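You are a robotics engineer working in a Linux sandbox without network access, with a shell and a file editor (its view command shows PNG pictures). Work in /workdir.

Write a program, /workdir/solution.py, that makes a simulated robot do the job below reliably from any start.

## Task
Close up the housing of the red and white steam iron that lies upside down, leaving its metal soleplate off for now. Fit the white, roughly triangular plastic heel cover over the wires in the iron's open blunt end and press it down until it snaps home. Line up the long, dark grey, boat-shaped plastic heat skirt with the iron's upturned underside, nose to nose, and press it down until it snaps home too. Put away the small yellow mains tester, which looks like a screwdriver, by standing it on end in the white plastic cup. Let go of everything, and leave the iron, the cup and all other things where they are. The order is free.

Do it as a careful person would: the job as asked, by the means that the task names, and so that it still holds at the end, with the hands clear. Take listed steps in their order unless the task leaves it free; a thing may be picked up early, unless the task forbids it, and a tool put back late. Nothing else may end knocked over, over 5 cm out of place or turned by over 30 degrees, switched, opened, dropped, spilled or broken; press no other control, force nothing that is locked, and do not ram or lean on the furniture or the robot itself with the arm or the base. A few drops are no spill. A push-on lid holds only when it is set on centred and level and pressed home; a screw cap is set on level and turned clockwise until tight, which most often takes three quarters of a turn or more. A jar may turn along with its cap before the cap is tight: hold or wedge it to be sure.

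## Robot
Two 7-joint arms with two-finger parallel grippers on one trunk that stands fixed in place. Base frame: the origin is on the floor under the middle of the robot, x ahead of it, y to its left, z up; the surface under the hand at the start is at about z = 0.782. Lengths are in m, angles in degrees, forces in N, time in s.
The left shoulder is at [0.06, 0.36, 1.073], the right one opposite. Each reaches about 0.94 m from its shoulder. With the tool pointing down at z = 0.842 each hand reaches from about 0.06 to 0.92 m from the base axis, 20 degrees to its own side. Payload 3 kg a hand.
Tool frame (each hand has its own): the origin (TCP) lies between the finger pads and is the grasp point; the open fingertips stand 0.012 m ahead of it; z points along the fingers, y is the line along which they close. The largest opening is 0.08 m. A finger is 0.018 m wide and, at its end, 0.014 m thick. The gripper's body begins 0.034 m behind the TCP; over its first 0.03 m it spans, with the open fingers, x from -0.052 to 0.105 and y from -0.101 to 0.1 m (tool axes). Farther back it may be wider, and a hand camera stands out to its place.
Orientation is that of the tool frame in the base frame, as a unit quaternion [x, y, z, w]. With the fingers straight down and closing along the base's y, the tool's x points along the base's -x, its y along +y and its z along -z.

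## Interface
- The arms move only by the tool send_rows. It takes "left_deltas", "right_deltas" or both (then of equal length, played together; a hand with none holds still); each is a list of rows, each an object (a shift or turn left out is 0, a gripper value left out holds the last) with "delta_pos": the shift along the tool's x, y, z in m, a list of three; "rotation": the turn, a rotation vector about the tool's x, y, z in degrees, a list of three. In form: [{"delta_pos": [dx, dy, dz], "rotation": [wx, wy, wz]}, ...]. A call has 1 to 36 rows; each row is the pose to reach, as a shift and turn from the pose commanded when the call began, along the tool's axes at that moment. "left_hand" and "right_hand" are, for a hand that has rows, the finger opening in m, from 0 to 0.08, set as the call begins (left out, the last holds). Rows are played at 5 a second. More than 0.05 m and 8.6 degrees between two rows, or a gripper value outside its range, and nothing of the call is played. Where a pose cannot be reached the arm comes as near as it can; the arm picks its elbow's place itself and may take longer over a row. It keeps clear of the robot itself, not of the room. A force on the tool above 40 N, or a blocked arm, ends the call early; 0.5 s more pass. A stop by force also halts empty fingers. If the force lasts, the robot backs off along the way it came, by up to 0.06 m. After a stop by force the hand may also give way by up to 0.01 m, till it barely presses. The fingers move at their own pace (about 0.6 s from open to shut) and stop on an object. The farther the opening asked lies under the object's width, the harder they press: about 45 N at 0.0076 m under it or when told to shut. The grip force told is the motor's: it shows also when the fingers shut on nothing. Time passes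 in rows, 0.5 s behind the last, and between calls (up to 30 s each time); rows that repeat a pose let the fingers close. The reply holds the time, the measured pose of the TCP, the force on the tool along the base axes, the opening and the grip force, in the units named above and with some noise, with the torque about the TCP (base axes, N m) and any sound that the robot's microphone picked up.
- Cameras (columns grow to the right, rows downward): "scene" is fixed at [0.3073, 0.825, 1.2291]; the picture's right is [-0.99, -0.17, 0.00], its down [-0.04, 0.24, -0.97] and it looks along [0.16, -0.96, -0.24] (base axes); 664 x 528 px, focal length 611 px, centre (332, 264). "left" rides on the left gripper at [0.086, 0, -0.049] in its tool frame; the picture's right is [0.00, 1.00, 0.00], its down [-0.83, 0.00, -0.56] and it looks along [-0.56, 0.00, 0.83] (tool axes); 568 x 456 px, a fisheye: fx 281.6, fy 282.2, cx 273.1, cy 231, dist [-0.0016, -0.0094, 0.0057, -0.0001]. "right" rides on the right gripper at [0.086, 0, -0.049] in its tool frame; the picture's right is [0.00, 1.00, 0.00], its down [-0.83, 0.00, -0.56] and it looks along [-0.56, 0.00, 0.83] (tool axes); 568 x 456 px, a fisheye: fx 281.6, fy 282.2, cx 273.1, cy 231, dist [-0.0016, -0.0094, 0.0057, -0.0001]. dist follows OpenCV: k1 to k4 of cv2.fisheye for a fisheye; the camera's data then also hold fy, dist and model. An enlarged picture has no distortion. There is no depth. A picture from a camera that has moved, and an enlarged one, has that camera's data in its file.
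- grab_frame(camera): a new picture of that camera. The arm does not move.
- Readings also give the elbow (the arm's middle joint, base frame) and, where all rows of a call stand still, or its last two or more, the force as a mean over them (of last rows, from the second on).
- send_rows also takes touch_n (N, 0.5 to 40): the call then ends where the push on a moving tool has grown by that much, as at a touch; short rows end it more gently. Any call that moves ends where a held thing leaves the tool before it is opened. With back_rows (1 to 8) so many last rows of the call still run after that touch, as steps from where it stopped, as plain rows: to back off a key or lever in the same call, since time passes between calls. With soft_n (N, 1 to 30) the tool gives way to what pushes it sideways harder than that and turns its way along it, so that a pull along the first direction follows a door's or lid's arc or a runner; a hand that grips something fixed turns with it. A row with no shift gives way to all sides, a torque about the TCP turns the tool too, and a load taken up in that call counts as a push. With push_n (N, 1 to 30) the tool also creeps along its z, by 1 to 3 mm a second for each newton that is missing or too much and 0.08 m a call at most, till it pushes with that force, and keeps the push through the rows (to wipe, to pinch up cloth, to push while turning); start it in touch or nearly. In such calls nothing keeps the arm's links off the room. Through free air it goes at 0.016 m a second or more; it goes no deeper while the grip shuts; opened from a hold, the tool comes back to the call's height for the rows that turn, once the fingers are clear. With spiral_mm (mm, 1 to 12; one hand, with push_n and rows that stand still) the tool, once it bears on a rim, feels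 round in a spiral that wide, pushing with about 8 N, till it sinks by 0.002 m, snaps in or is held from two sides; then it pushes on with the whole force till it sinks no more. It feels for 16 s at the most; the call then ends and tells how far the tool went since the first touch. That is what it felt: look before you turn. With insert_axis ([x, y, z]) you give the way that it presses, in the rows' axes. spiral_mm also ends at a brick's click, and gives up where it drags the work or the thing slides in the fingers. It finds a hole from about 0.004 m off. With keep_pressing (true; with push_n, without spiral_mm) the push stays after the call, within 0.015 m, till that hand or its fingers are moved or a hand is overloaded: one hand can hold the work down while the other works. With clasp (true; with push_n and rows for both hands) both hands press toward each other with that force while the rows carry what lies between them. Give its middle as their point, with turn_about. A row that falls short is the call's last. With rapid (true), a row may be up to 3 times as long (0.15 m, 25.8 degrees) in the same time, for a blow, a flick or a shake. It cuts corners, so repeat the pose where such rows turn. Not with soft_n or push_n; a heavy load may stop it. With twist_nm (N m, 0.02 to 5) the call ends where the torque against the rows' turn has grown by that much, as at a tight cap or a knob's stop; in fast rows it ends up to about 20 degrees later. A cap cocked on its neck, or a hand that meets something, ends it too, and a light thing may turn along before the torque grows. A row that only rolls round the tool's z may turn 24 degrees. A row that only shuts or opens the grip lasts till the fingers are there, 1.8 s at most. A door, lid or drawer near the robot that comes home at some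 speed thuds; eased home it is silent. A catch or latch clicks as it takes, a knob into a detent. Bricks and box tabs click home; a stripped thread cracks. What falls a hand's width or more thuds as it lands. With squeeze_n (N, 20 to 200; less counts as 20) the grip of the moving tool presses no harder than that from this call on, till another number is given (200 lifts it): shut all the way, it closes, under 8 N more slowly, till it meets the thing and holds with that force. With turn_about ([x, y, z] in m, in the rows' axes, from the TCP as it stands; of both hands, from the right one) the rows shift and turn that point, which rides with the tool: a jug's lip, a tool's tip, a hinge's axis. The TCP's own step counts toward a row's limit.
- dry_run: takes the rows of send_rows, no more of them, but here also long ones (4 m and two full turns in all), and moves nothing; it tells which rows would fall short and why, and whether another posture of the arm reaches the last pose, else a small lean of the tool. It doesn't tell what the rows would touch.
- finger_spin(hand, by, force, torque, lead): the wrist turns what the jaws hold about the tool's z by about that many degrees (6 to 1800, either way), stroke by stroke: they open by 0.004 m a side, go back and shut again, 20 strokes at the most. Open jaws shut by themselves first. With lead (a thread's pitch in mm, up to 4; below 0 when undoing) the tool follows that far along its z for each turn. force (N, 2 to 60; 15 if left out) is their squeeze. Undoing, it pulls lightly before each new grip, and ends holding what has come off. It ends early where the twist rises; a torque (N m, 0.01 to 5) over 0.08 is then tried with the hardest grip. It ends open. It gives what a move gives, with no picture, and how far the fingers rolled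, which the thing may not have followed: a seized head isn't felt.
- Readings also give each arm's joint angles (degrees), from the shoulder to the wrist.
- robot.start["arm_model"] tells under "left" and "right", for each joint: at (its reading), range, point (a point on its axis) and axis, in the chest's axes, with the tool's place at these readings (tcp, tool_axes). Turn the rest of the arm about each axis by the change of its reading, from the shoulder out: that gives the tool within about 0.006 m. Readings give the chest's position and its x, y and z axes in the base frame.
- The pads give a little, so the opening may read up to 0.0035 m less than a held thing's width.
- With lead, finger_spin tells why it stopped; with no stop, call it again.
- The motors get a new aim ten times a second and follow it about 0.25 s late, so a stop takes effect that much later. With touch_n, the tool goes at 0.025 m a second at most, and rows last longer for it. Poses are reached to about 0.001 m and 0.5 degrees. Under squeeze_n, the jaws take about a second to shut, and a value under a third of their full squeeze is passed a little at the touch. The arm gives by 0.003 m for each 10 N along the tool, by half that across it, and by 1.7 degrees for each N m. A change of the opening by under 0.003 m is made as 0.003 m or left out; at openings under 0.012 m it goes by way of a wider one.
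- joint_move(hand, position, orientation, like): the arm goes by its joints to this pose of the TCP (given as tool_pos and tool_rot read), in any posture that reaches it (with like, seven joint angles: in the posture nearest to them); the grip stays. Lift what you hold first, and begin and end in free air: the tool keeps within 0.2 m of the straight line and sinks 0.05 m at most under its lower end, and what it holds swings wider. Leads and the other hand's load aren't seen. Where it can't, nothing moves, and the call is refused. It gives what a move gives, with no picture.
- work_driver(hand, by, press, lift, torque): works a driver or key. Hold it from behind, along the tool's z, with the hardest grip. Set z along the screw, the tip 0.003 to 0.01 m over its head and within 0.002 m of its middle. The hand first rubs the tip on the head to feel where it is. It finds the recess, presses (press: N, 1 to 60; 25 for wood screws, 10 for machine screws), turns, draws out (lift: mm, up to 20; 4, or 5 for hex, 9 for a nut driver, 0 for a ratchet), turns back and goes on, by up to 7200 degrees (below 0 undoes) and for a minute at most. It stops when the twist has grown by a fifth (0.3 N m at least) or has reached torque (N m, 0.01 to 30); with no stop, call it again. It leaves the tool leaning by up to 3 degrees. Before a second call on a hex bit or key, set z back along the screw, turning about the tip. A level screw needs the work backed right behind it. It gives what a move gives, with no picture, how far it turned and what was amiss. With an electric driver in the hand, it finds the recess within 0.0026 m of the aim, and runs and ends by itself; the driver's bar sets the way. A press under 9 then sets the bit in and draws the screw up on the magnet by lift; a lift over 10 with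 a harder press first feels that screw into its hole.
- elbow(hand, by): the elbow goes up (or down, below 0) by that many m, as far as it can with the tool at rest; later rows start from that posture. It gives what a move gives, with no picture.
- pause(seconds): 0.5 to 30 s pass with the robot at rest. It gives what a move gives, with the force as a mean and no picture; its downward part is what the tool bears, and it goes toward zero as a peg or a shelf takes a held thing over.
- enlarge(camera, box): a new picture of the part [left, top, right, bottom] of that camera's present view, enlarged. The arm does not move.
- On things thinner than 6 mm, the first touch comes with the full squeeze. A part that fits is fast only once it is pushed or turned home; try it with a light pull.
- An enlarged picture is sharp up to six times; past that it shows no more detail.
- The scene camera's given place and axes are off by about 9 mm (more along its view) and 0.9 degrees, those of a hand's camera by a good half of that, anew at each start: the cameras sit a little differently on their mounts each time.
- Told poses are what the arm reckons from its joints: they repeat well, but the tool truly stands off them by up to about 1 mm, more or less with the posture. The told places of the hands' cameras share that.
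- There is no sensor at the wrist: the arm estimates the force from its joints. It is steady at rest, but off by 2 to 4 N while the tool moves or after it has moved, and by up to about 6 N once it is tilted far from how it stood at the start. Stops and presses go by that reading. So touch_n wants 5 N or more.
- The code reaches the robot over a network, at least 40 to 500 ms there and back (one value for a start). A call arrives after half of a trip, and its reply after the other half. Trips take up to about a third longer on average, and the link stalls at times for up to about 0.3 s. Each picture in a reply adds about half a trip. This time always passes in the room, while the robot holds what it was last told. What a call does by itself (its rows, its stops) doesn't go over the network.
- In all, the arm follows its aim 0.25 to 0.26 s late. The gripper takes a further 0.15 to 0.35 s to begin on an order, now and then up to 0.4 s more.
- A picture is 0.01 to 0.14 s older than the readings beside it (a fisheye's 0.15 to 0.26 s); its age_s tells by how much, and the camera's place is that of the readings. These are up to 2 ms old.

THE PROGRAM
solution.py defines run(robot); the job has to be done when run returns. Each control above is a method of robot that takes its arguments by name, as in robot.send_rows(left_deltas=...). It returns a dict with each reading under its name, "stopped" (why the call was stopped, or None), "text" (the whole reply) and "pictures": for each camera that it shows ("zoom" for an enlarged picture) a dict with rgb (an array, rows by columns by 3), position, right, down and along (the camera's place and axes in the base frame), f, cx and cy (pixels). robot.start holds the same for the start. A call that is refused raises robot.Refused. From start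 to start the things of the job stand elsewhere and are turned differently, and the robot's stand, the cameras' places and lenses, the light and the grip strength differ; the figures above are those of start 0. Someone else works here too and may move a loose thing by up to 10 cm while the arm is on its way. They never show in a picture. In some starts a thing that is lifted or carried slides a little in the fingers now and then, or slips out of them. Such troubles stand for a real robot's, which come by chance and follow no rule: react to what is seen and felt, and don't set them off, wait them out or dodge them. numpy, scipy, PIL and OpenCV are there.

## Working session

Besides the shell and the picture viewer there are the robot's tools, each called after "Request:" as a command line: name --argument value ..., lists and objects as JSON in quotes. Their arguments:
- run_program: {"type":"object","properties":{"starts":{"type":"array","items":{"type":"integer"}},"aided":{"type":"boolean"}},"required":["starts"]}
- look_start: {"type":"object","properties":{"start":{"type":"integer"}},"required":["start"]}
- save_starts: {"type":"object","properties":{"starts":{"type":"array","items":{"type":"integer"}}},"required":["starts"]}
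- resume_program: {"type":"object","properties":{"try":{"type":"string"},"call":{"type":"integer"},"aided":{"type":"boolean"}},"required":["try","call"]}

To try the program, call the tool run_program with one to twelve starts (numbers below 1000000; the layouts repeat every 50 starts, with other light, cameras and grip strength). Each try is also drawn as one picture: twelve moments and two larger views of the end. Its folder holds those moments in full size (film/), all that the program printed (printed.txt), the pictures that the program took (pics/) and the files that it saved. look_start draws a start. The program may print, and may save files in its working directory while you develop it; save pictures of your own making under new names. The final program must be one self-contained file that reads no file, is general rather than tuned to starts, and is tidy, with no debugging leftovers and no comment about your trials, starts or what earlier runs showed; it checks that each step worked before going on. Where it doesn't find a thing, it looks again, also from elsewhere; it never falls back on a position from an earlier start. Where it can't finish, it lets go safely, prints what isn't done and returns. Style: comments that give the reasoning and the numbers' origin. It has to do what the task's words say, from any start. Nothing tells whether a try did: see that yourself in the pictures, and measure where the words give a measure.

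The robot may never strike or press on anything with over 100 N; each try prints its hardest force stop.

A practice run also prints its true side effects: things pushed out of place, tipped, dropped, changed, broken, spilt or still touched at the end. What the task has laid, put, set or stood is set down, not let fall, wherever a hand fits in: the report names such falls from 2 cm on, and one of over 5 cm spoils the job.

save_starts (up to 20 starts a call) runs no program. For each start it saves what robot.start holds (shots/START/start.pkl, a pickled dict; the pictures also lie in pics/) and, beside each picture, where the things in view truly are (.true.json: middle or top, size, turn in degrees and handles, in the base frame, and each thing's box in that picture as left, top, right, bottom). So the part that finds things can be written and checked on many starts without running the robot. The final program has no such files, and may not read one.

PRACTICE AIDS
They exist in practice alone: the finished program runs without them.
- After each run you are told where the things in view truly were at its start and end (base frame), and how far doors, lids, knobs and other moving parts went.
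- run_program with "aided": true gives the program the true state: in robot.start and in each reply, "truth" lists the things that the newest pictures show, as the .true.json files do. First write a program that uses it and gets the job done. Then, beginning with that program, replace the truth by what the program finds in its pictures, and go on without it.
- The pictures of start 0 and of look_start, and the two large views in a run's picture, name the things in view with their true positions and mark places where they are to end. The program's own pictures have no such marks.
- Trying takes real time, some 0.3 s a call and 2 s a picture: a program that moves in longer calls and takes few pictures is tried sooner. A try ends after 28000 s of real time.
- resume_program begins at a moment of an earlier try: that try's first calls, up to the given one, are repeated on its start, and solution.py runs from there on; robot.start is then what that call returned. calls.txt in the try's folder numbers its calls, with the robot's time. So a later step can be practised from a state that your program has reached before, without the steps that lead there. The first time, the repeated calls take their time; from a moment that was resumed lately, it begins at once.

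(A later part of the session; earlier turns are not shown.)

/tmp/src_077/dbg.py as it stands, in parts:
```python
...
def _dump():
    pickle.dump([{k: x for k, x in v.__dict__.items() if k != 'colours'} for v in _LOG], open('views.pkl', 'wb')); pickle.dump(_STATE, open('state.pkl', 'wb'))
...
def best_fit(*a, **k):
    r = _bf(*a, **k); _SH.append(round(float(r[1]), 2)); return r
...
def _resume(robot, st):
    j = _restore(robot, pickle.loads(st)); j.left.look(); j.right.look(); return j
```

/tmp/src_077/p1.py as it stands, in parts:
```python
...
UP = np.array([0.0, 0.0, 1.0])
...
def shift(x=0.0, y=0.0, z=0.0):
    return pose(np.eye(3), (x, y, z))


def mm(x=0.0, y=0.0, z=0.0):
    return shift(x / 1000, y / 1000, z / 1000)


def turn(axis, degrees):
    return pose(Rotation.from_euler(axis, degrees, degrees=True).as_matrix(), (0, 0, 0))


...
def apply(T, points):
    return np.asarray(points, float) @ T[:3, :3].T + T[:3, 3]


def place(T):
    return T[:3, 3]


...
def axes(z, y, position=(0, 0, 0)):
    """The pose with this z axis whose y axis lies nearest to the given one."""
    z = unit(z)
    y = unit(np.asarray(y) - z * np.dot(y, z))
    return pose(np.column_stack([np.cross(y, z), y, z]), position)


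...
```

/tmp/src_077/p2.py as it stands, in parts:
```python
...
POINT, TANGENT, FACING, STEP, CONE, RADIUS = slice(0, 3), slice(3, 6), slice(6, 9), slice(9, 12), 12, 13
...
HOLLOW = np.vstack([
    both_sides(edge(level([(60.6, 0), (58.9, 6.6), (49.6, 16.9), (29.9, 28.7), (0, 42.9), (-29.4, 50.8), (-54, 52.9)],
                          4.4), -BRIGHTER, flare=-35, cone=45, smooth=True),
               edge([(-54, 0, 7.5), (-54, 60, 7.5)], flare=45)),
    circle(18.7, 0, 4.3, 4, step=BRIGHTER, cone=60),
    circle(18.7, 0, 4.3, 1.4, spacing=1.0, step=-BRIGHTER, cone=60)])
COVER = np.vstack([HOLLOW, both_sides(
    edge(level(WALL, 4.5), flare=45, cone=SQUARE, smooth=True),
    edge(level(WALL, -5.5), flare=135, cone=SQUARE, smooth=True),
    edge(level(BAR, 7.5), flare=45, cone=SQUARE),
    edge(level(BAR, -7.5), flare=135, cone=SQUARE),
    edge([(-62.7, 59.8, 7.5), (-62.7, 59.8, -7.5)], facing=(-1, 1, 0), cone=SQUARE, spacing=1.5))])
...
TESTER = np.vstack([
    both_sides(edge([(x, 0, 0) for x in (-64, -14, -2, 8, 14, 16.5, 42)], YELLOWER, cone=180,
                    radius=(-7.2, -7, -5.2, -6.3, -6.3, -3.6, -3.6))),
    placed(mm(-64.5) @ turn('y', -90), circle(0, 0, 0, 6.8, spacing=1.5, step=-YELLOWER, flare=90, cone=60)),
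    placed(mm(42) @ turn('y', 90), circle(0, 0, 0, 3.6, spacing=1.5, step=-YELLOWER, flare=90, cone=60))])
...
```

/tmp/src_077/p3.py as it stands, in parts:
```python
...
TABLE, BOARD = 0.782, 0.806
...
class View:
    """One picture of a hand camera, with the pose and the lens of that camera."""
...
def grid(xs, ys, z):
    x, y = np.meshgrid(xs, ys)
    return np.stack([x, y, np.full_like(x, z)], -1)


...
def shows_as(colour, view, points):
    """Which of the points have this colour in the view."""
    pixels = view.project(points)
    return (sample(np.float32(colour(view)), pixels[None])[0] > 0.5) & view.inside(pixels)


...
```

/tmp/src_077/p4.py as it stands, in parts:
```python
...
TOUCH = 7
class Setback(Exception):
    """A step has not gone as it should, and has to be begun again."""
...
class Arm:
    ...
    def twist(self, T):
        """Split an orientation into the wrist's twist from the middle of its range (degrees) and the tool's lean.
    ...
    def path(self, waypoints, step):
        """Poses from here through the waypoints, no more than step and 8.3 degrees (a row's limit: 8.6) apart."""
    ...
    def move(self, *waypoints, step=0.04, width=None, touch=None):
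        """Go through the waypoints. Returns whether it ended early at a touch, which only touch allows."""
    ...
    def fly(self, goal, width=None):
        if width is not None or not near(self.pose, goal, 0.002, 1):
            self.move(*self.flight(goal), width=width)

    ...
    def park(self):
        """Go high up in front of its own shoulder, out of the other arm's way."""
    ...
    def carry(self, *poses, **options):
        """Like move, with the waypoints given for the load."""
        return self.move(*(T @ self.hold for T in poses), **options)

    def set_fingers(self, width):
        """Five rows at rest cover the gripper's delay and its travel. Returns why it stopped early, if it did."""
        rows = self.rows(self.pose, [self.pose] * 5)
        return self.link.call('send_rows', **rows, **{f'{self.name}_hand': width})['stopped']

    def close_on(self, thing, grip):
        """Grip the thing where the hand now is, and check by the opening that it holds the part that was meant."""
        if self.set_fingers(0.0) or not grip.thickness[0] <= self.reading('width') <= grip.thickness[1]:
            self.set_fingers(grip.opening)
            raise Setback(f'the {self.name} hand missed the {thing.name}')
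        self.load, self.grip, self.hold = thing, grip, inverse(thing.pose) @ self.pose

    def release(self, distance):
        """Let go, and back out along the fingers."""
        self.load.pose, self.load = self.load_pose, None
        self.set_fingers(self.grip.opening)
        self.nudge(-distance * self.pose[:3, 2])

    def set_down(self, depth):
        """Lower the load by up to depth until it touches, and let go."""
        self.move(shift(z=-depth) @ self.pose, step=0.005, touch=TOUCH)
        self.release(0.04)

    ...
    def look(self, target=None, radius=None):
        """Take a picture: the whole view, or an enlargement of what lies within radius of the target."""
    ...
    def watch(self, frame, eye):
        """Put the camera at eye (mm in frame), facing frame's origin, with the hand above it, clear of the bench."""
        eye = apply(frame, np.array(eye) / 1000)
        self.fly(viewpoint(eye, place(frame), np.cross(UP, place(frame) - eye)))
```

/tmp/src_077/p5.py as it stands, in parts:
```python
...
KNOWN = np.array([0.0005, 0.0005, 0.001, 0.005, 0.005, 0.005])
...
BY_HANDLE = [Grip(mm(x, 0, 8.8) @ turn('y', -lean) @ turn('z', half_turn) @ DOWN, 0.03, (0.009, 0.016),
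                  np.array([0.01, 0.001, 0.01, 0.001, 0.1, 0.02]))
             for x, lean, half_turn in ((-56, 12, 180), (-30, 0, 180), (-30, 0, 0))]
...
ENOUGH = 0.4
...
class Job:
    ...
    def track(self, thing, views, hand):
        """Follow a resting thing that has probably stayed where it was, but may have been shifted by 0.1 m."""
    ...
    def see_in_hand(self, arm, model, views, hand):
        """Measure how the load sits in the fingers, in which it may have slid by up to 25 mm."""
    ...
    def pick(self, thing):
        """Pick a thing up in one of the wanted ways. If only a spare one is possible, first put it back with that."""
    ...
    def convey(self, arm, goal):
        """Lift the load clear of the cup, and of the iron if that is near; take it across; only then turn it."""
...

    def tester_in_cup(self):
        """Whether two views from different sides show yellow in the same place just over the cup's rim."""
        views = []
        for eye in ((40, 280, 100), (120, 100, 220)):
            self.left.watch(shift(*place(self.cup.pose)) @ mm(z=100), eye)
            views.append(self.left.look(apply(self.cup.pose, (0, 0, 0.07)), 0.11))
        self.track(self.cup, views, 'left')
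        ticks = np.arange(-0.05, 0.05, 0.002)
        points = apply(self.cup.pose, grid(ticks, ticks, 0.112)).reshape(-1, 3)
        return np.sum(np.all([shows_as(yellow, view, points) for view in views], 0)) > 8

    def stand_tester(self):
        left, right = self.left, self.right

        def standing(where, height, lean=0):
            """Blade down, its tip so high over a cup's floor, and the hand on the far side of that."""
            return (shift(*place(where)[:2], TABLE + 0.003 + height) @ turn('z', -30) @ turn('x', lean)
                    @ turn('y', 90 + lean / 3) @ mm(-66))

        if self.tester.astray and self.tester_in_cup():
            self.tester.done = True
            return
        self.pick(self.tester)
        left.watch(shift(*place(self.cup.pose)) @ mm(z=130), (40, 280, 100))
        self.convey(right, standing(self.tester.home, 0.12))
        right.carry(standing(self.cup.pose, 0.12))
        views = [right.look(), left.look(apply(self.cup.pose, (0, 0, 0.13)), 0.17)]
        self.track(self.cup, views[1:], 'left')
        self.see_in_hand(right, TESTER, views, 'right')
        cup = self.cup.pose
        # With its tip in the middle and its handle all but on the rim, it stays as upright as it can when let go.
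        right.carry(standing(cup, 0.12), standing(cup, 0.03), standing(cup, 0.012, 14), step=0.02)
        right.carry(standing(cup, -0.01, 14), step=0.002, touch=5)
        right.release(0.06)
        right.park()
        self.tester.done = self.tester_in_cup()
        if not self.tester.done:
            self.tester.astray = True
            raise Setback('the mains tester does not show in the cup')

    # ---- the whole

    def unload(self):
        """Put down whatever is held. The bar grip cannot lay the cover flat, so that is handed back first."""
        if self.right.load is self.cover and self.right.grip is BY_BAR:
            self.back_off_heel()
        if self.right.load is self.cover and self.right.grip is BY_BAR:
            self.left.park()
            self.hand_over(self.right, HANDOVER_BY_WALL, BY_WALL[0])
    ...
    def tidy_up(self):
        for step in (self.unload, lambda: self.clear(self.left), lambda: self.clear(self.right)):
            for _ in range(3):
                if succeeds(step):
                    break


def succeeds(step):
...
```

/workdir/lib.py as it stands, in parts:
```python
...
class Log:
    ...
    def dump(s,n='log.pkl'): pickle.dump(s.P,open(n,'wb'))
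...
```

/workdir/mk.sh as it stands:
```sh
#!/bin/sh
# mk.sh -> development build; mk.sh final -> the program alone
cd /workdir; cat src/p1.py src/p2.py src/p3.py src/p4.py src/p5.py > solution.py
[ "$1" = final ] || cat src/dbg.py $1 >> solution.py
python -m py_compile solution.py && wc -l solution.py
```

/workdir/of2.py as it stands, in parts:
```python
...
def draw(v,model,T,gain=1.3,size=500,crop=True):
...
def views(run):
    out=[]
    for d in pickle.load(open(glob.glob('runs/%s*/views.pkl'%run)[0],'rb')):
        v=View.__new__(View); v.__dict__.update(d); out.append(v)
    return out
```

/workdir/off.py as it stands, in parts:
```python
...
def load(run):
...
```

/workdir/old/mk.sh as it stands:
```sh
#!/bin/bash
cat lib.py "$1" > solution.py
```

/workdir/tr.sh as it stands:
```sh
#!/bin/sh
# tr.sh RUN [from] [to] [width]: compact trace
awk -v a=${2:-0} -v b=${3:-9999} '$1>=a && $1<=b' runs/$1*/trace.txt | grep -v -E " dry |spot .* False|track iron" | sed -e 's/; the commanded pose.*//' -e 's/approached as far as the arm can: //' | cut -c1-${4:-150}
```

```bash
cd /workdir && cat > /tmp/t6.py <<'E'
exec(open('of2.py').read())
np.set_printoptions(suppress=True,precision=2,linewidth=200)
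ROCKING = np.array([0.02, 0.02, 0.0015, 0.02, 0.02, 0.2]); KNOWN = np.array([0.0005, 0.0005, 0.001, 0.005, 0.005, 0.005])
ims=[]
for run,ns in (('078_start106',(99,101,105)),('078_start111',(101,))):
    V=views(run); st=pickle.load(open('runs/%s/state.pkl'%run,'rb'))
    for v in V:
        if v.n in ns:
            T=st[v.n+1]['things']['cover']['pose']
            if T[2,2]<0: T=T@turn('x',180)
            T1,s1=best_fit(COVER[len(HOLLOW):],[T],ROCKING,[v],'left')
            Th,sh=best_fit(HOLLOW,[T1],KNOWN,[v],'left')
            print(run,v.n,place(T1)*1000,T1[2,:2],s1,sh)
            ims.append(draw(v,HOLLOW,Th,gain=1.0,size=560))
W=np.zeros((1120,1120,3),np.uint8)
for i,im in enumerate(ims): W[(i//2)*560:(i//2)*560+im.shape[0],(i%2)*560:(i%2)*560+im.shape[1]]=im
cv2.imwrite('/tmp/m.png',W[...,::-1])
E
python /tmp/t6.py
```

```text
078_start106 99 [539.18 101.63 791.14] [ 0. -0.] 0.9732728787471437 0.6089509922419383
078_start106 101 [538.31 102.04 790.42] [ 0.01 -0.  ] 0.8747338971309399 0.42621388683627065
078_start106 105 [541.47 101.98 790.57] [-0.   -0.01] 0.7738100423618919 0.7939053465453773
078_start111 101 [539.63  99.45 792.8 ] [0.   0.01] 0.9703781770930109 0.3375097643838722
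```

View /tmp/m.png

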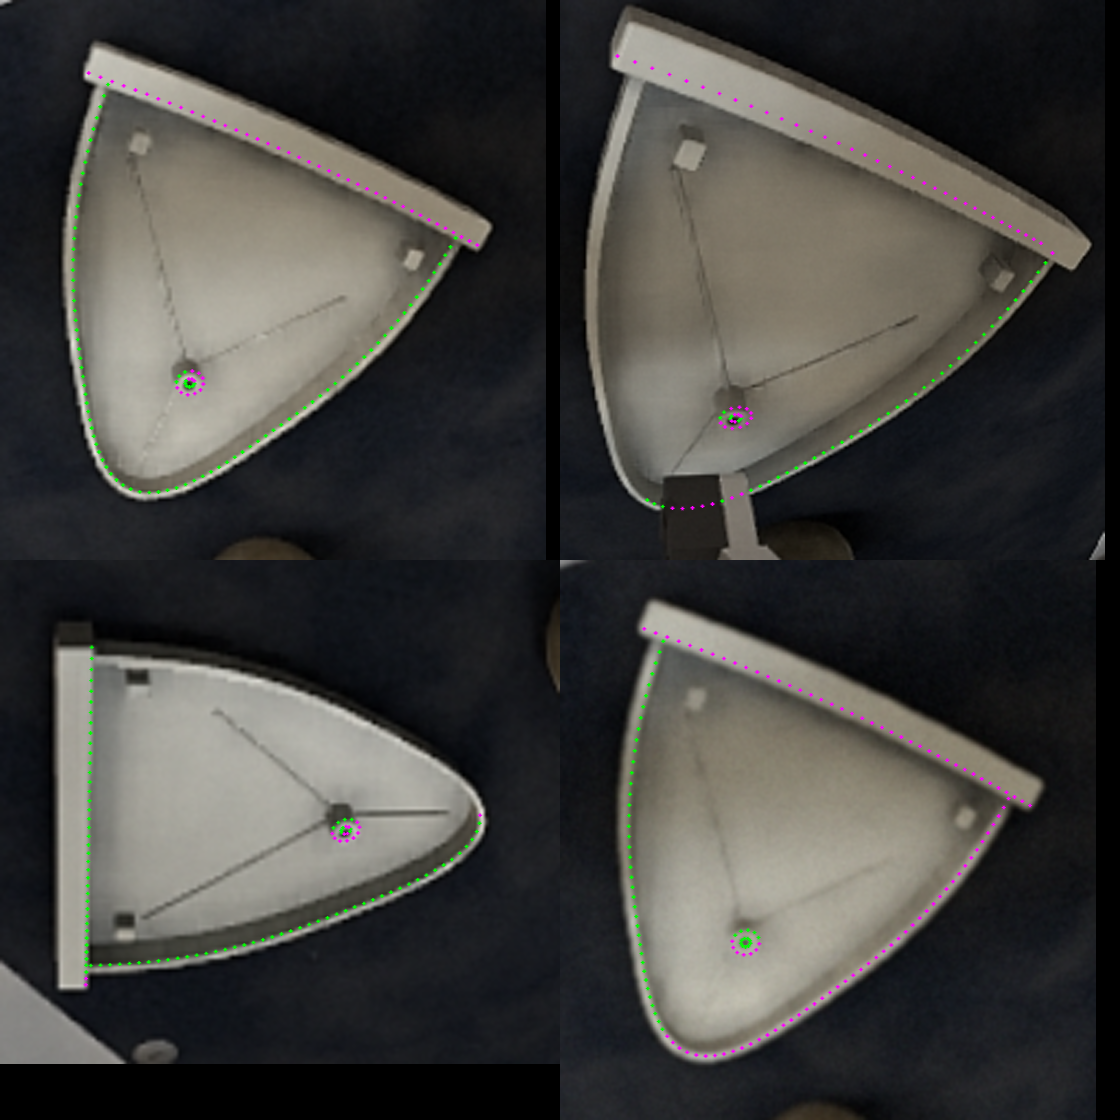

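```bash
cd /workdir && grep -H -E "(track|spot) heel cover.* -1\. \]" runs/0[2-5]*/trace.txt | grep -v False| sed -e 's#runs/##' -e 's#/trace.txt##' | cut -c1-130 | head -40; ls runs/*/views.pkl | wc -l; df -h . | tail -1
```

```text
028_start0:123 234.3 spot heel cover True [563.4 -55.7 791.3 164.6  -1. ] [0.92, 0.03, 0.98]
028_start0:127 244.0 track heel cover [563.8 -54.9 787.9 164.8  -1. ] [0.66, 0.75, 0.01, 0.78]
028_start0:129 245.8 track heel cover [564.1 -55.2 786.2 164.8  -1. ] [0.63, 0.66, 0.01, 0.67]
028_start0:137 266.2 spot heel cover True [ 597.1  -48.9  788.5 -173.6   -1. ] [0.12, 0.14, 0.81, 0.01, 0.82]
028_start0:137 266.2 track heel cover [ 597.1  -48.9  788.5 -173.6   -1. ] []
028_start0:140 270.0 track heel cover [ 598.6  -48.5  789.7 -174.3   -1. ] [0.76, 0.03, 0.78]
028_start0:142 271.7 track heel cover [ 596.6  -48.9  785.9 -174.2   -1. ] [0.58, 0.57, 0.02, 0.6]
028_start0:150 290.9 spot heel cover True [ 581.6  -45.8  792.5 -179.    -1. ] [0.78, 0.03, 0.92]
028_start0:153 297.8 track heel cover [ 582.6  -46.1  787.8 -178.6   -1. ] [0.49, 0.66, 0.01, 0.75]
028_start0:155 299.6 track heel cover [ 582.8  -46.1  786.2 -178.6   -1. ] [0.62, 0.65, 0.02, 0.66]
028_start0:177 350.8 spot heel cover True [ 590.1  -20.5  813.  -175.8   -1. ] [0.16, 0.17, 0.27, 0.43, 0.09, 0.41]
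028_start0:177 350.8 track heel cover [ 590.1  -20.5  813.  -175.8   -1. ] []
028_start0:180 357.2 spot heel cover True [ 598.   -44.3  791.  -174.9   -1. ] [0.25, 0.4, 0.72, 0.06, 0.79]
028_start0:180 357.2 track heel cover [ 598.   -44.3  791.  -174.9   -1. ] []
028_start0:183 358.9 track heel cover [ 598.4  -45.6  789.5 -174.6   -1. ] [0.78, 0.03, 0.79]
028_start0:185 360.6 track heel cover [ 599.5  -45.1  788.3 -174.7   -1. ] [0.74, 0.05, 0.75]
028_start0:192 378.2 spot heel cover True [ 584.2  -46.7  791.6 -175.7   -1. ] [0.77, 0.02, 0.92]
028_start0:195 385.1 track heel cover [ 584.9  -46.4  787.7 -175.6   -1. ] [0.54, 0.66, 0.01, 0.72]
028_start0:197 386.9 track heel cover [ 585.5  -46.3  785.8 -175.5   -1. ] [0.6, 0.65, 0.02, 0.66]
028_start0:206 409.6 track heel cover [ 595.4  -48.5  785.7 -174.2   -1. ] [0.37, 0.63, 0.07, 0.63]
028_start0:208 411.3 track heel cover [ 597.   -47.9  786.3 -172.7   -1. ] [0.62, 0.63, 0.08, 0.63]
028_start0:215 428.3 spot heel cover True [ 585.1  -50.7  791.7 -175.    -1. ] [0.77, 0.02, 0.92]
028_start0:218 435.2 track heel cover [ 586.6  -50.3  787.9 -174.8   -1. ] [0.56, 0.64, 0.01, 0.71]
028_start0:220 437.0 track heel cover [ 586.5  -50.2  786.1 -174.8   -1. ] [0.59, 0.63, 0.01, 0.64]
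028_start0:242 487.9 spot heel cover True [ 585.5  -25.8  811.7 -175.5   -1. ] [0.15, 0.17, 0.33, 0.49, 0.27, 0.51]
028_start0:242 487.9 track heel cover [ 585.5  -25.8  811.7 -175.5   -1. ] []
028_start0:245 494.4 spot heel cover True [ 591.6  -51.   788.9 -174.3   -1. ] [0.24, 0.32, 0.7, 0.05, 0.67]
028_start0:245 494.4 track heel cover [ 591.6  -51.   788.9 -174.3   -1. ] []
028_start0:248 496.2 track heel cover [ 594.6  -50.4  790.9 -174.8   -1. ] [0.67, 0.75, 0.04, 0.77]
028_start0:250 497.9 track heel cover [ 594.7  -50.3  788.2 -174.8   -1. ] [0.74, 0.07, 0.75]
028_start0:257 515.4 spot heel cover True [ 586.7  -49.1  791.6 -176.2   -1. ] [0.8, 0.03, 0.92]
028_start0:260 522.3 track heel cover [ 588.   -49.1  788.3 -175.6   -1. ] [0.56, 0.65, 0.02, 0.68]
028_start0:262 524.0 track heel cover [ 587.6  -48.8  786.  -176.1   -1. ] [0.64, 0.65, 0.02, 0.62]
028_start0:269 541.9 spot heel cover True [ 584.   -47.3  791.7 -176.    -1. ] [0.73, 0.03, 0.88]
028_start0:272 548.8 track heel cover [ 585.2  -47.1  788.  -175.8   -1. ] [0.58, 0.66, 0.01, 0.71]
028_start0:274 550.6 track heel cover [ 585.5  -46.9  785.9 -175.8   -1. ] [0.61, 0.66, 0.02, 0.67]
028_start0:296 603.0 spot heel cover True [ 591.7  -44.1  790.6 -176.2   -1. ] [0.53, 0.48, 0.1, 0.54]
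028_start0:299 610.4 track heel cover [ 598.4  -46.7  789.7 -173.8   -1. ] [0.55, 0.76, 0.04, 0.76]
028_start0:301 612.1 track heel cover [ 600.6  -46.4  788.3 -174.    -1. ] [0.71, 0.04, 0.72]
028_start0:308 629.1 spot heel cover True [ 578.7  -49.4  791.7 -173.8   -1. ] [0.9, 0.02, 0.98]
71
/dev/vda        252G  4.9G   77G   6% /
```

```bash
cd /workdir && cat > /tmp/t7.py <<'E'
exec(open('of2.py').read())
import re
np.set_printoptions(suppress=True,precision=2,linewidth=200)
ROCKING = np.array([0.02, 0.02, 0.0015, 0.02, 0.02, 0.2]); KNOWN = np.array([0.0005, 0.0005, 0.001, 0.005, 0.005, 0.005])
data=[]
for d in sorted(glob.glob('runs/0[2-7]*')):
    run=os.path.basename(d)
    if not os.path.exists(d+'/views.pkl') or not os.path.exists(d+'/trace.txt') or run[:3] in ('064','065','066','068') or run[:3]<'028': continue
    L=[l for l in open(d+'/trace.txt') if 'track heel cover' in l and not l.strip().endswith('[]')]
    if not L: continue
    try: V={v.n:v for v in views(run)}
    except Exception as e: continue
    k=0
    for l in L:
        m=re.match(r'\s*(\d+).*cover \[(.*?)\] \[(.*)\]',l); n=int(m[1]); x,y,z,yaw,s=map(float,m[2].split()); 
        if n not in V: continue
        k+=1
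        if k>(8 if s<0 else 3) : continue
        sh=[float(a) for a in m[3].split(',')]
        down = s<0 and sh[-2]<0.25
        v=V[n]; v.__dict__.pop('truth',None)
        data.append((run,n,v.__dict__,mm(x,y,z)@turn('z',yaw),down))
pickle.dump(data,open('/tmp/cv.pkl','wb')); print(len(data),sum(d[-1] for d in data))
E
python /tmp/t7.py; cat > /tmp/t8.py <<'E'
exec(open('of2.py').read())
np.set_printoptions(suppress=True,precision=2,linewidth=200)
ROCKING = np.array([0.02, 0.02, 0.0015, 0.02, 0.02, 0.2]); KNOWN = np.array([0.0005, 0.0005, 0.001, 0.005, 0.005, 0.005])
R={False:[],True:[]}
for run,n,d,T,down in pickle.load(open('/tmp/cv.pkl','rb')):
    v=View.__new__(View); v.__dict__.update(d)
    T1,s1=best_fit(COVER[len(HOLLOW):],[T],ROCKING,[v],v.hand)
    a=best_fit(HOLLOW,[T1],KNOWN,[v],v.hand)[1]
    b=best_fit(HOLLOW,[T1],KNOWN*3,[v],v.hand)[1]
    H=HOLLOW[HOLLOW[:,STEP].any(1)]
    c=best_fit(H,[T1],KNOWN,[v],v.hand)[1]
    e=best_fit(H,[T1],KNOWN*3,[v],v.hand)[1]
    R[down].append((a,b,c,e,s1))
for k in R:
    A=np.array(R[k]); print(k,len(A)); print(np.percentile(A,[0,2,10,50,90,98,100],axis=0))
E
python /tmp/t8.py
```

```text
100 38
False 62
[[0.4  0.7  0.38 0.64 0.71]
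 [0.42 0.73 0.54 0.66 0.74]
 [0.61 0.83 0.64 0.74 0.86]
 [0.84 0.89 0.79 0.83 0.92]
 [0.89 0.94 0.88 0.92 0.98]
 [0.9  0.95 0.9  0.93 0.99]
 [0.9  0.95 0.9  0.94 0.99]]
True 38
[[0.   0.07 0.   0.05 0.53]
 [0.01 0.07 0.   0.06 0.6 ]
 [0.01 0.1  0.   0.1  0.67]
 [0.03 0.2  0.   0.23 0.77]
 [0.09 0.29 0.11 0.32 0.93]
 [0.14 0.33 0.15 0.37 0.95]
 [0.14 0.35 0.18 0.38 0.96]]
```

```bash
cd /workdir && sed -i 's/a=best_fit(HOLLOW,\[T1\],KNOWN,/a=best_fit(HOLLOW,[T1],KNOWN*1.5,/; s/b=best_fit(HOLLOW,\[T1\],KNOWN\*3,/b=best_fit(HOLLOW,[T1],KNOWN*2,/; s/c=best_fit(H,\[T1\],KNOWN,/c=best_fit(HOLLOW,[T1],np.array([.001,.001,.003,.005,.005,.005]),/; s/e=best_fit(H,\[T1\],KNOWN\*3,/e=best_fit(HOLLOW,[T1],np.array([.0015,.0015,.001,.005,.005,.005]),/' /tmp/t8.py && python /tmp/t8.py; grep -n KNOWN src/p5.py
```

```text
False 62
[[0.67 0.69 0.69 0.49 0.71]
 [0.7  0.71 0.71 0.54 0.74]
 [0.8  0.82 0.8  0.74 0.86]
 [0.87 0.88 0.87 0.85 0.92]
 [0.93 0.94 0.93 0.91 0.98]
 [0.93 0.94 0.93 0.91 0.99]
 [0.94 0.95 0.94 0.91 0.99]]
True 38
[[0.01 0.03 0.04 0.02 0.53]
 [0.01 0.03 0.04 0.03 0.6 ]
 [0.01 0.05 0.06 0.04 0.67]
 [0.04 0.15 0.15 0.07 0.77]
 [0.14 0.21 0.22 0.19 0.93]
 [0.16 0.28 0.26 0.2  0.95]
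 [0.18 0.34 0.3  0.21 0.96]]
11:KNOWN = np.array([0.0005, 0.0005, 0.001, 0.005, 0.005, 0.005])
182:            if best_fit(HOLLOW, [found], KNOWN, views, hand)[1] < 0.45:
```

```bash
cd /workdir && python - <<'E'
p=open('src/p5.py').read()
p=p.replace("KNOWN = np.array([0.0005, 0.0005, 0.001, 0.005, 0.005, 0.005])","KNOWN = np.array([0.0007, 0.0007, 0.0016, 0.007, 0.007, 0.007])")
p=p.replace("KNOWN, views, hand)[1] < 0.45:","KNOWN, views, hand)[1] < ENOUGH:")
open('src/p5.py','w').write(p)
E
for s in 102 103 105 106 108 109 111 112; do echo $s $(grep -E "heard|SETBACK" runs/078_start$s/trace.txt | grep -v "could not be" | cut -c11-70); done
```

```text
102 ! ['heard: snap'] ! ['heard: snap']
103 SETBACK the mains tester slipped out of the right hand ! ['heard: snap'] ! ['heard: snap']
105 ! ['heard: snap'] ! ['heard: snap']
106 ! ['heard: snap'] ! ['heard: snap']
108 ! ['heard: snap'] ! ['heard: snap']
109 SETBACK the mains tester slipped out of the right hand ! ['heard: snap'] ! ['heard: snap']
111 ! ['heard: snap'] ! ['heard: snap']
112 ! ['heard: snap'] ! ['heard: snap']
```

View /workdir/runs/078_start105/film.png

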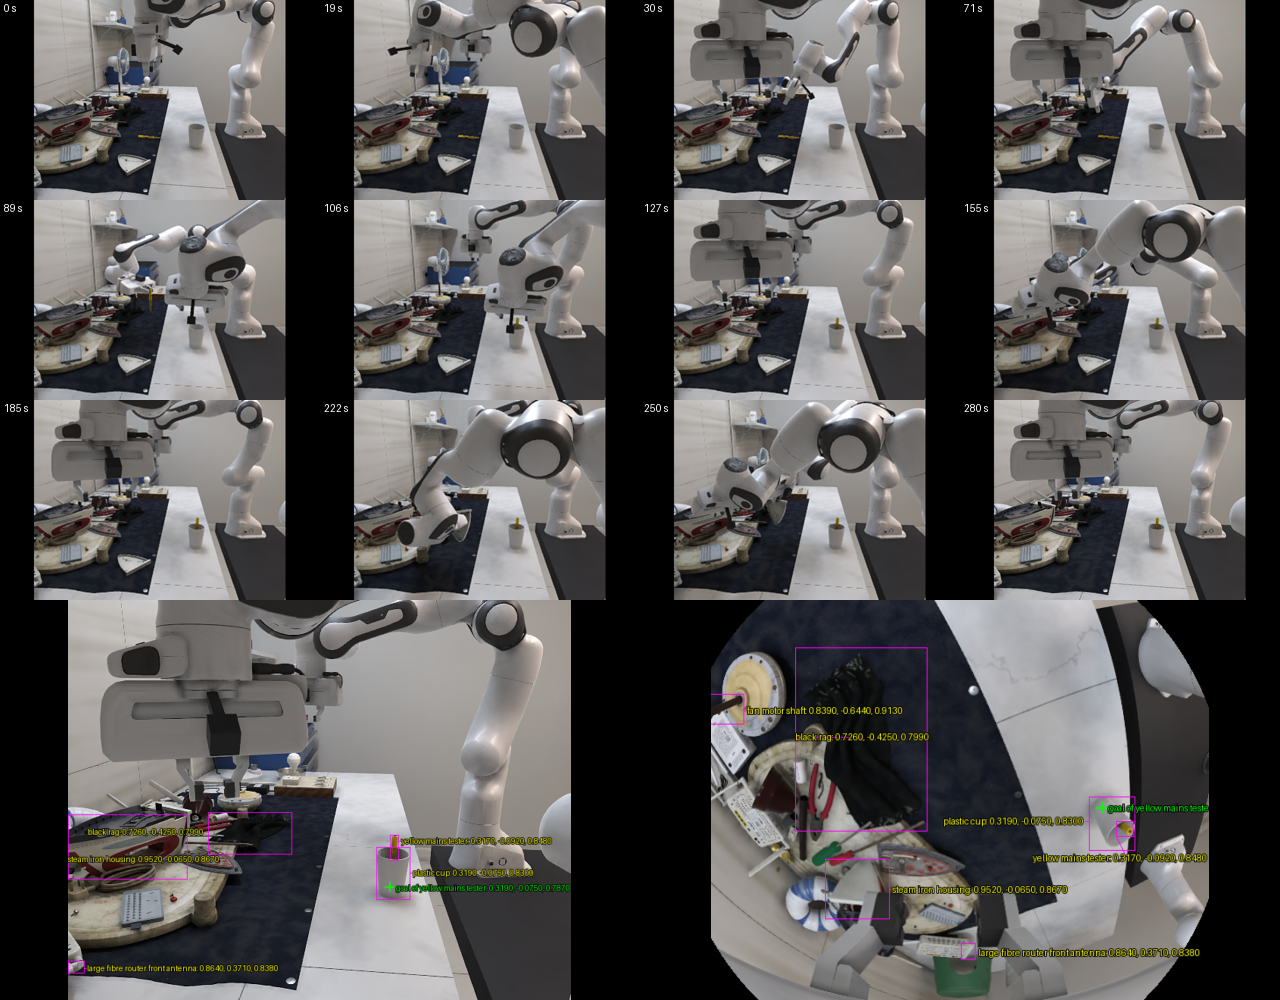

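```bash
cd /workdir && python - <<'E'
import glob,re
for f in sorted(glob.glob('runs/0[2-9]*/trace.txt')):
    last={}
    for l in open(f):
        m=re.match(r'\s*(\d+)\s+([\d.]+) close_on (\w+) (\w+ \w+)',l)
        if m: last[m[3]]=(int(m[1]),float(m[2]),m[4])
        m=re.match(r'\s*(\d+)\s+([\d.]+) ! .*?row (\d+) \((\w+) hand\): the held thing left',l)
        if m and m[4] in last:
            n,t,th=last[m[4]]; z=''
            try:
                for j in open(f.replace('trace','joints')):
                    if j.startswith(m[1]+' '): z=re.findall(r'\[(.*?)\]',j)[1]
            except Exception: pass
            print(f[5:17],m[4],th,'calls',int(m[1])-n,'dt %.1f'%(float(m[2])-t),'row',m[3],z)
E
```

```text
023_start0/t left heel cover calls 2 dt 3.1 row 4 
023_start0/t left heel cover calls 2 dt 7.2 row 26 
023_start0/t left heel cover calls 2 dt 3.0 row 5 
023_start0/t left heel cover calls 2 dt 3.1 row 5 
025_start0/t left heel cover calls 4 dt 2.9 row 4 
025_start0/t left heel cover calls 6 dt 9.9 row 6 
025_start0/t left heel cover calls 4 dt 8.0 row 30 
028_start0/t right heel cover calls 23 dt 36.7 row 9 
028_start0/t left heel cover calls 1 dt 1.8 row 7 
028_start0/t left heel cover calls 1 dt 1.6 row 5 
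028_start0/t left heel cover calls 1 dt 1.6 row 6 
028_start0/t left heel cover calls 1 dt 1.5 row 5 
028_start0/t left heel cover calls 1 dt 1.6 row 6 
028_start0/t left heel cover calls 1 dt 1.4 row 5 
028_start0/t left heel cover calls 1 dt 1.7 row 6 
037_start0/t right mains tester calls 2 dt 4.6 row 6 
037_start18/ right heel cover calls 30 dt 47.8 row 4 
037_start4/t right heel cover calls 8 dt 22.1 row 13 
037_start4/t left heel cover calls 1 dt 2.2 row 6 
037_start4/t left heel cover calls 1 dt 2.2 row 5 
037_start4/t left heel cover calls 1 dt 3.5 row 12 
037_start4/t left heel cover calls 8 dt 14.4 row 6 
037_start4/t left heel cover calls 8 dt 9.9 row 23 
037_start4/t left heel cover calls 2 dt 3.0 row 7 
037_start4/t left heel cover calls 1 dt 2.1 row 6 
037_start4/t left heel cover calls 2 dt 2.5 row 5 
037_start4/t left heel cover calls 1 dt 6.7 row 28 
037_start4/t left heel cover calls 1 dt 2.6 row 9 
037_start7/t left heel cover calls 1 dt 1.9 row 6 
037_start7/t left heel cover calls 1 dt 2.0 row 7 
037_start7/t left heel cover calls 14 dt 13.0 row 10 
037_start7/t right heel cover calls 8 dt 17.5 row 9 
038_start4/t right heel cover calls 8 dt 19.9 row 13 568.1  16.2 978.5
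053_start22/ right mains tester calls 2 dt 5.7 row 7  562.4 -100.6  926.1
053_start22/ left heel cover calls 1 dt 2.2 row 7 539.5  62.4 925. 
053_start45/ left heel cover calls 1 dt 5.4 row 25 595.   47.6 898.3
053_start7/t right mains tester calls 2 dt 5.3 row 6  594.7 -129.3  922.4
053_start7/t left heel cover calls 1 dt 2.4 row 8 550.6   1.6 921.6
078_start103 right mains tester calls 2 dt 4.8 row 5  542.6 -129.3  892.8
078_start109 right mains tester calls 2 dt 5.3 row 6  544.1 -127.2  926.2
```

```bash
cd /workdir && cat st.py; sed -n 30,50p runs/078_start102/calls.txt | tr '\n' ';'; awk '$1>=32 && $1<=42' runs/078_start102/joints.txt | cut -c1-170; python - <<'E'
p=open('src/p5.py').read()
old=p[p.index("    def tester_in_cup(self):"):p.index("    # ---- the whole")]
new='''    def tester_in_cup(self):
        """The place just over the cup's rim where two views from different sides both show yellow, if there is one."""
        views = []
        for eye in ((40, 280, 100), (120, 100, 220)):
            self.left.watch(shift(*place(self.cup.pose)) @ mm(z=100), eye)
            views.append(self.left.look(apply(self.cup.pose, (0, 0, 0.07)), 0.11))
        self.track(self.cup, views, 'left')
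        ticks = np.arange(-0.05, 0.05, 0.002)
        points = apply(self.cup.pose, grid(ticks, ticks, 0.112)).reshape(-1, 3)
        points = points[np.all([shows_as(yellow, view, points) for view in views], 0)]
        return points.mean(0) if len(points) > 8 else None  # a quarter of the handle's cross section

    def bring_tester(self):
        """Pick the tester up and stand it in the cup."""
        left, right = self.left, self.right

        def standing(where, height, lean=0):
            """Blade down, its tip so high over a cup's floor, and the hand on the far side of that."""
            return (shift(*place(where)[:2], TABLE + 0.003 + height) @ turn('z', -30) @ turn('x', lean)
                    @ turn('y', 90 + lean / 3) @ mm(-66))

        self.pick(self.tester)
        left.watch(shift(*place(self.cup.pose)) @ mm(z=130), (40, 280, 100))
        self.convey(right, standing(self.tester.home, 0.12))
        right.carry(standing(self.cup.pose, 0.12))
        views = [right.look(), left.look(apply(self.cup.pose, (0, 0, 0.13)), 0.17)]
        self.track(self.cup, views[1:], 'left')
        self.see_in_hand(right, TESTER, views, 'right')
        cup = self.cup.pose
        # With its tip in the middle and its handle all but on the rim, it stays as upright as it can when let go.
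        right.carry(standing(cup, 0.12), standing(cup, 0.03), standing(cup, 0.012, 14), step=0.02)
        right.carry(standing(cup, -0.01, 14), step=0.002, touch=5)
        right.release(0.06)

    def restand_tester(self, end):
        """It has slipped into the cup and landed anyhow: lift it by the end that sticks out, and set it down."""
        right, foot = self.right, place(self.cup.pose)
        along_rim = np.cross(UP, end - foot)
        goal = min((axes(-UP, side * along_rim, end) for side in (1, -1)), key=lambda T: abs(right.twist(T)[0]))
        self.left.park()
        right.fly(shift(z=0.04) @ goal, width=BY_HANDLE[0].opening)
        if right.move(goal, step=0.003, touch=TOUCH):
            raise Setback('something is in the way at the mains tester')
        self.tester.pose = axes(foot - end, along_rim, end) @ turn('y', -90) @ mm(56)
        right.close_on(self.tester, BY_HANDLE[0])
        right.move(shift(z=0.02) @ goal, step=0.005)
        right.set_down(0.021)

    def stand_tester(self):
        end = self.tester_in_cup() if self.tester.astray else None
        if end is None:
            self.bring_tester()
        else:
            self.restand_tester(end)
        self.right.park()
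        self.tester.astray = True
        if self.tester_in_cup() is None:
            raise Setback('the mains tester does not show in the cup')
        self.tester.done = True

'''
open('src/p5.py','w').write(p.replace(old,new))
E
cat > src/x5.py <<'E'
def run(robot):
  try:
    j = _resume(robot, _ST); left, right = j.left, j.right
    j.tester.pose, j.tester.astray, right.load = right.load_pose, True, None
    right.set_fingers(0.03); right.move(*[right.pose] * 5)
    for _ in range(3):
        j.tidy_up()
        if j.tester.done or _ONLY: break
        succeeds(j.stand_tester)
    j.tidy_up(); print('done', j.tester.done)
  finally: _dump()
_ONLY = False
E
```

```text
import sys,pickle,glob
S=pickle.load(open(glob.glob('runs/%s*/state.pkl'%sys.argv[1])[0],'rb')); n=int(sys.argv[2]); st=S[n+1 if len(sys.argv)<4 else int(sys.argv[3])]
for d in st['things'].values(): d.pop('slack',None)
open('src/st.py','w').write('_ST = %r\n'%pickle.dumps(st))
30 72.6 s send_rows;31 72.8 s grab_frame;32 77.1 s send_rows;33 78.9 s send_rows;34 81.9 s send_rows;35 88.4 s send_rows;36 90.6 s send_rows;37 90.8 s grab_frame;38 91.0 s enlarge;39 93.8 s send_rows;40 96.3 s send_rows;41 98.3 s send_rows;42 100.0 s send_rows;43 105.2 s send_rows;44 106.4 s send_rows;45 106.5 s enlarge;46 109.7 s send_rows;47 109.8 s enlarge;48 111.2 s send_rows;49 114.6 s send_rows;50 125.0 s dry_run;32 right [ 20  32   9 116   1  42  27] [543.6 -78.3 797.9] [-0.2, 0.7, 0.0] 0.0301 ['succeeds', 'stand_tester', 'pick', 'move', 'send']
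33 right [ 20  32   9 116   1  42  27] [543.6 -78.3 797.9] [-0.2, 0.7, 0.1] 0.0119 ['stand_tester', 'pick', 'g', 'close_on', 'set_fingers']
34 left [   3  -40    6  165   46   64 -115] [ 345.4  215.3 1023.6] [0.1, 0.8, -0.8] 0.0801 ['stand_tester', 'watch', 'fly', 'move', 'send']
35 right [ -16   36   36   98   37  107 -133] [ 497.   -83.6 1026.9] [2.1, 1.8, -3.4] 0.0119 ['convey', '_ca', 'carry', 'move', 'send']
36 right [ -12   18   46  125   54   91 -138] [ 327.9   26.2 1025.9] [1.9, 1.8, -1.9] 0.0119 ['stand_tester', '_ca', 'carry', 'move', 'send']
39 right [ -12   34   42  127   47   82 -161] [324.4  -1.7 915.5] [3.9, 2.1, -3.8] 0.0119 ['stand_tester', '_ca', 'carry', 'move', 'send']
40 right [ -11   36   41  127   46   81 -161] [324.6  -1.7 903.2] [4.7, 1.7, -0.3] 0.0119 ['stand_tester', '_ca', 'carry', 'move', 'send']
41 right [ -11   36   41  127   46   81 -161] [324.6  -1.8 903.2] [4.5, 1.6, -1.3] 0.0301 ['run', 'succeeds', 'stand_tester', 'release', 'set_fingers']
42 right [ -14   38   38  120   41   87 -159] [376.  -33.3 910.2] [3.9, -0.1, -2.6] 0.0301 ['succeeds', 'stand_tester', 'release', 'nudge', 'send']
```

```bash
cd /workdir && python - <<'E'
import json,glob
R=[]
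for s in range(50):
    d={}
    for f in glob.glob('shots/%d/**/*.true.json'%s,recursive=True):
        t=json.load(open(f)); t=t if isinstance(t,list) else t.get('things',t)
        for x in t: d[x['name']]=x
    c=d.get('plastic cup',{}).get('centre'); h=d.get('steam iron housing',{}).get('centre')
    R.append((s,c and tuple(c[:2]),h and (round(h[0]-.901,3),round(h[1]+.066,3))))
for r in R: print(*r,end=' | ')
E
echo; for s in 102 103 105 106 108 109 111 112; do grep -E "'release', 'set_fingers'" runs/078_start$s/joints.txt | head -1 | cut -c1-70; done; python st.py 078_start102 38 && ./mk.sh "src/st.py src/x5.py"
```

```text
0 (0.363, 0.019) (0.0, 0.0) | 1 (0.385, 0.064) (0.0, 0.05) | 2 (0.321, 0.033) (0.0, 0.05) | 3 (0.346, -0.103) (0.0, 0.0) | 4 (0.347, -0.049) (0.05, 0.0) | 5 (0.319, -0.075) (0.05, 0.0) | 6 (0.322, 0.028) (0.0, 0.0) | 7 (0.392, -0.096) (0.05, 0.0) | 8 (0.296, 0.039) (0.0, 0.05) | 9 (0.289, -0.005) (0.0, 0.0) | 10 (0.381, -0.041) (0.0, 0.0) | 11 (0.355, 0.029) (0.0, 0.0) | 12 (0.364, -0.087) (0.0, 0.0) | 13 (0.393, -0.035) (0.0, 0.0) | 14 (0.329, -0.091) (0.0, 0.0) | 15 (0.317, 0.013) (0.0, 0.0) | 16 (0.376, -0.046) (0.0, 0.0) | 17 (0.327, -0.074) (0.0, 0.0) | 18 (0.325, -0.035) (0.0, -0.05) | 19 (0.327, -0.012) (0.0, 0.0) | 20 (0.409, -0.019) (0.05, 0.0) | 21 (0.391, -0.054) (0.05, 0.0) | 22 (0.329, -0.033) (0.0, 0.05) | 23 (0.381, 0.078) (0.0, 0.05) | 24 (0.293, -0.113) (0.0, 0.0) | 25 (0.378, -0.028) (0.0, 0.0) | 26 (0.3, -0.047) (0.0, 0.05) | 27 (0.356, 0.009) (0.0, 0.0) | 28 (0.315, -0.065) (0.0, -0.05) | 29 (0.381, 0.068) (0.0, 0.05) | 30 (0.378, -0.046) (0.0, 0.0) | 31 (0.305, -0.09) (0.0, 0.0) | 32 (0.347, 0.025) (0.0, 0.05) | 33 (0.369, -0.029) (0.0, -0.05) | 34 (0.385, -0.043) (0.0, 0.0) | 35 (0.423, -0.014) (0.05, 0.0) | 36 (0.428, 0.008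) (0.05, 0.0) | 37 (0.334, -0.148) (0.05, -0.05) | 38 (0.331, -0.159) (0.0, -0.05) | 39 (0.299, -0.055) (0.0, 0.0) | 40 (0.312, 0.018) (0.0, 0.05) | 41 (0.335, -0.043) (0.0, -0.05) | 42 (0.272, -0.051) (0.0, 0.0) | 43 (0.341, -0.058) (0.0, 0.05) | 44 (0.299, -0.049) (0.0, 0.05) | 45 (0.328, -0.147) (0.05, -0.05) | 46 (0.321, -0.088) (0.0, 0.0) | 47 (0.348, -0.086) (0.0, 0.0) | 48 (0.349, -0.002) (0.05, 0.0) | 49 (0.42, 0.011) (0.05, 0.0) | 
41 right [ -11   36   41  127   46   81 -161] [324.6  -1.8 903.2] [4.5
61 right [ -39   36   51  133   28   85 -160] [ 349.6 -140.   904.4] [
41 right [ -31   34   47  135   34   84 -163] [ 322.1 -110.4  902. ] [
42 right [ -17   38   46  128   43   78 -160] [323.9  -6.8 902.2] [-2.
41 right [ -17   38   48  131   45   76 -160] [299.    2.  901.8] [-0.
61 right [ -22   33   49  136   43   78 -162] [288.9 -38.3 905.3] [-0.
42 right [ -19   43   47  122   38   79 -155] [358.8  -7.1 903.2] [-2.
41 right [ -26   34   39  127   34   90 -163] [ 366.5 -125.8  905.4] [
1480 solution.py
```

Request:
resume_program --try "078_start102" --call 38 --aided true

```text
start 102: the program ran to its end; ended at 151 s after 28 calls; force stops 0; side effects: none; picture: runs/079_start102/film.png
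truly, at the start (base frame, m): steam iron housing middle [0.901, -0.016, 0.867], turned 66.0 degrees; yellow mains tester middle [0.486, -0.08, 0.788], turned -90.0 degrees; plastic cup middle [0.321, 0.033, 0.83], turned -22.0 degrees; iron heel cover middle [0.541, 0.149, 0.789], turned -56.0 degrees; iron soleplate middle [0.713, -0.085, 0.815], turned 147.0 degrees; red steam seal middle [0.733, 0.112, 0.809], turned -90.0 degrees; black rag middle [0.676, -0.375, 0.799], its own corners [[0.662, -0.21, 0.785], [0.586, -0.525, 0.785], [0.706, -0.524, 0.785], [0.779, -0.232, 0.809]], 56% lying open; bit case lid middle [0.779, 0.15, 0.819], turned to -0.0 degrees (shut 0.0, open 165.0); screwdriver bit case middle [0.776, 0.158, 0.81], turned -63.0 degrees; large fibre router front antenna middle [0.814, 0.421, 0.838], turned to 4.4 degrees (shut 4.0, open 95.0); iron heat skirt middle [0.882, 0.016, 0.941], turned 57.0 degrees
truly, at the end (base frame, m): steam iron housing middle [0.901, -0.016, 0.867], turned 66.0 degrees; yellow mains tester middle [0.316, 0.049, 0.848], turned 58.0 degrees; plastic cup middle [0.321, 0.033, 0.83], turned -22.0 degrees; black rag middle [0.676, -0.375, 0.799], its own corners [[0.662, -0.21, 0.785], [0.586, -0.525, 0.785], [0.706, -0.524, 0.785], [0.779, -0.232, 0.809]], 56% lying open; fan motor shaft middle [0.789, -0.594, 0.913], turned to -0.0 degrees (shut 0.0, open 360.0); large fibre router front antenna middle [0.814, 0.421, 0.838], turned to 4.4 degrees (shut 4.0, open 95.0); white fan capacitor middle [0.809, -0.405, 0.818], turned -36.0 degrees; steel spring clip middle [0.793, -0.36, 0.808], turned -148.0 degrees; ceiling fan motor middle [0.789, -0.594, 0.823], turned -90.0 degrees; pliers handle middle [0.822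, -0.315, 0.812], turned to 0.0 degrees (shut 0.0, open 32.0); iron heel cover middle [0.541, 0.149, 0.789], turned -56.0 degrees; fan canopy middle [0.877, -0.401, 0.841], turned -162.0 degrees
truly, parts that move: bit case lid turns from 0 (shut) to 165 (open) degrees: -0 at the start, -0 to -0 on the way, -0 at the end; large fibre router front antenna turns from 4 (shut) to 95 (open) degrees: 4.4 at the start, 4.4 to 4.4 on the way, 4.4 at the end; fan motor shaft turns from 0 (shut) to 360 (open) degrees: -0 at the start, -0 to -0 on the way, -0 at the end; pliers handle turns from 0 (shut) to 32 (open) degrees: 0 at the start, 0 to 0 on the way, 0 at the end; large fibre router back antenna turns from 18 (shut) to 95 (open) degrees: 17.7 at the start, 17.7 to 17.7 on the way, 17.7 at the end; round modem antenna turns from 85 (shut) to 95 (open) degrees: 85.1 at the start, 85.1 to 85.1 on the way, 85.1 at the end
done True
```

```bash
cd /workdir && ./tr.sh 079 0 999 200
```

```text
  3  93.5 ! ['heard: thud']
 12 111.7 track cup [320.6  32.  783.8  -0.3   1. ] [0.52, 0.53]
 12 111.7 tester_in_cup [0.31 0.06 0.9 ]
 16 126.2 close_on right mains tester 0.0123 [30]
 25 145.0 track cup [320.9  31.7 783.4  -4.7   1. ] [0.53, 0.54]
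 25 145.0 tester_in_cup [0.31 0.06 0.9 ]
```

```bash
cd /workdir && sed -i 's/_ONLY = False/_ONLY = True/' src/x5.py && ./mk.sh "src/st.py src/x5.py" && sed -i 's/_ONLY = True/_ONLY = False/' src/x5.py
```

```text
1480 solution.py
```

Request:
resume_program --try "078_start102" --call 38 --aided true

```text
start 102: the program ran to its end; ended at 105 s after 8 calls; force stops 0; side effects: none; picture: runs/080_start102/film.png
truly, at the start (base frame, m): steam iron housing middle [0.901, -0.016, 0.867], turned 66.0 degrees; yellow mains tester middle [0.486, -0.08, 0.788], turned -90.0 degrees; plastic cup middle [0.321, 0.033, 0.83], turned -22.0 degrees; iron heel cover middle [0.541, 0.149, 0.789], turned -56.0 degrees; iron soleplate middle [0.713, -0.085, 0.815], turned 147.0 degrees; red steam seal middle [0.733, 0.112, 0.809], turned -90.0 degrees; black rag middle [0.676, -0.375, 0.799], its own corners [[0.662, -0.21, 0.785], [0.586, -0.525, 0.785], [0.706, -0.524, 0.785], [0.779, -0.232, 0.809]], 56% lying open; bit case lid middle [0.779, 0.15, 0.819], turned to -0.0 degrees (shut 0.0, open 165.0); screwdriver bit case middle [0.776, 0.158, 0.81], turned -63.0 degrees; large fibre router front antenna middle [0.814, 0.421, 0.838], turned to 4.4 degrees (shut 4.0, open 95.0); iron heat skirt middle [0.882, 0.016, 0.941], turned 57.0 degrees
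truly, at the end (base frame, m): steam iron housing middle [0.901, -0.016, 0.867], turned 66.0 degrees; yellow mains tester middle [0.316, 0.049, 0.848], turned 59.0 degrees; plastic cup middle [0.321, 0.033, 0.83], turned -22.0 degrees; black rag middle [0.676, -0.375, 0.799], its own corners [[0.662, -0.21, 0.785], [0.586, -0.525, 0.785], [0.706, -0.524, 0.785], [0.779, -0.232, 0.809]], 56% lying open; fan motor shaft middle [0.789, -0.594, 0.913], turned to -0.0 degrees (shut 0.0, open 360.0); large fibre router front antenna middle [0.814, 0.421, 0.838], turned to 4.4 degrees (shut 4.0, open 95.0); white fan capacitor middle [0.809, -0.405, 0.818], turned -36.0 degrees; steel spring clip middle [0.793, -0.36, 0.808], turned -148.0 degrees; ceiling fan motor middle [0.789, -0.594, 0.823], turned -90.0 degrees; pliers handle middle [0.822, -0.315, 0.812], turned to 0.0 degrees (shut 0.0, open 32.0); iron heel cover middle [0.541, 0.149, 0.789], turned -56.0 degrees; fan canopy middle [0.877, -0.401, 0.841], turned -162.0 degrees; red pliers middle [0.837, -0.327, 0.813], turned 38.0 degrees
truly, parts that move: bit case lid turns from 0 (shut) to 165 (open) degrees: -0 at the start, -0 to -0 on the way, -0 at the end; large fibre router front antenna turns from 4 (shut) to 95 (open) degrees: 4.4 at the start, 4.4 to 4.4 on the way, 4.4 at the end; fan motor shaft turns from 0 (shut) to 360 (open) degrees: -0 at the start, -0 to -0 on the way, -0 at the end; pliers handle turns from 0 (shut) to 32 (open) degrees: 0 at the start, 0 to 0 on the way, 0 at the end
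done False
```

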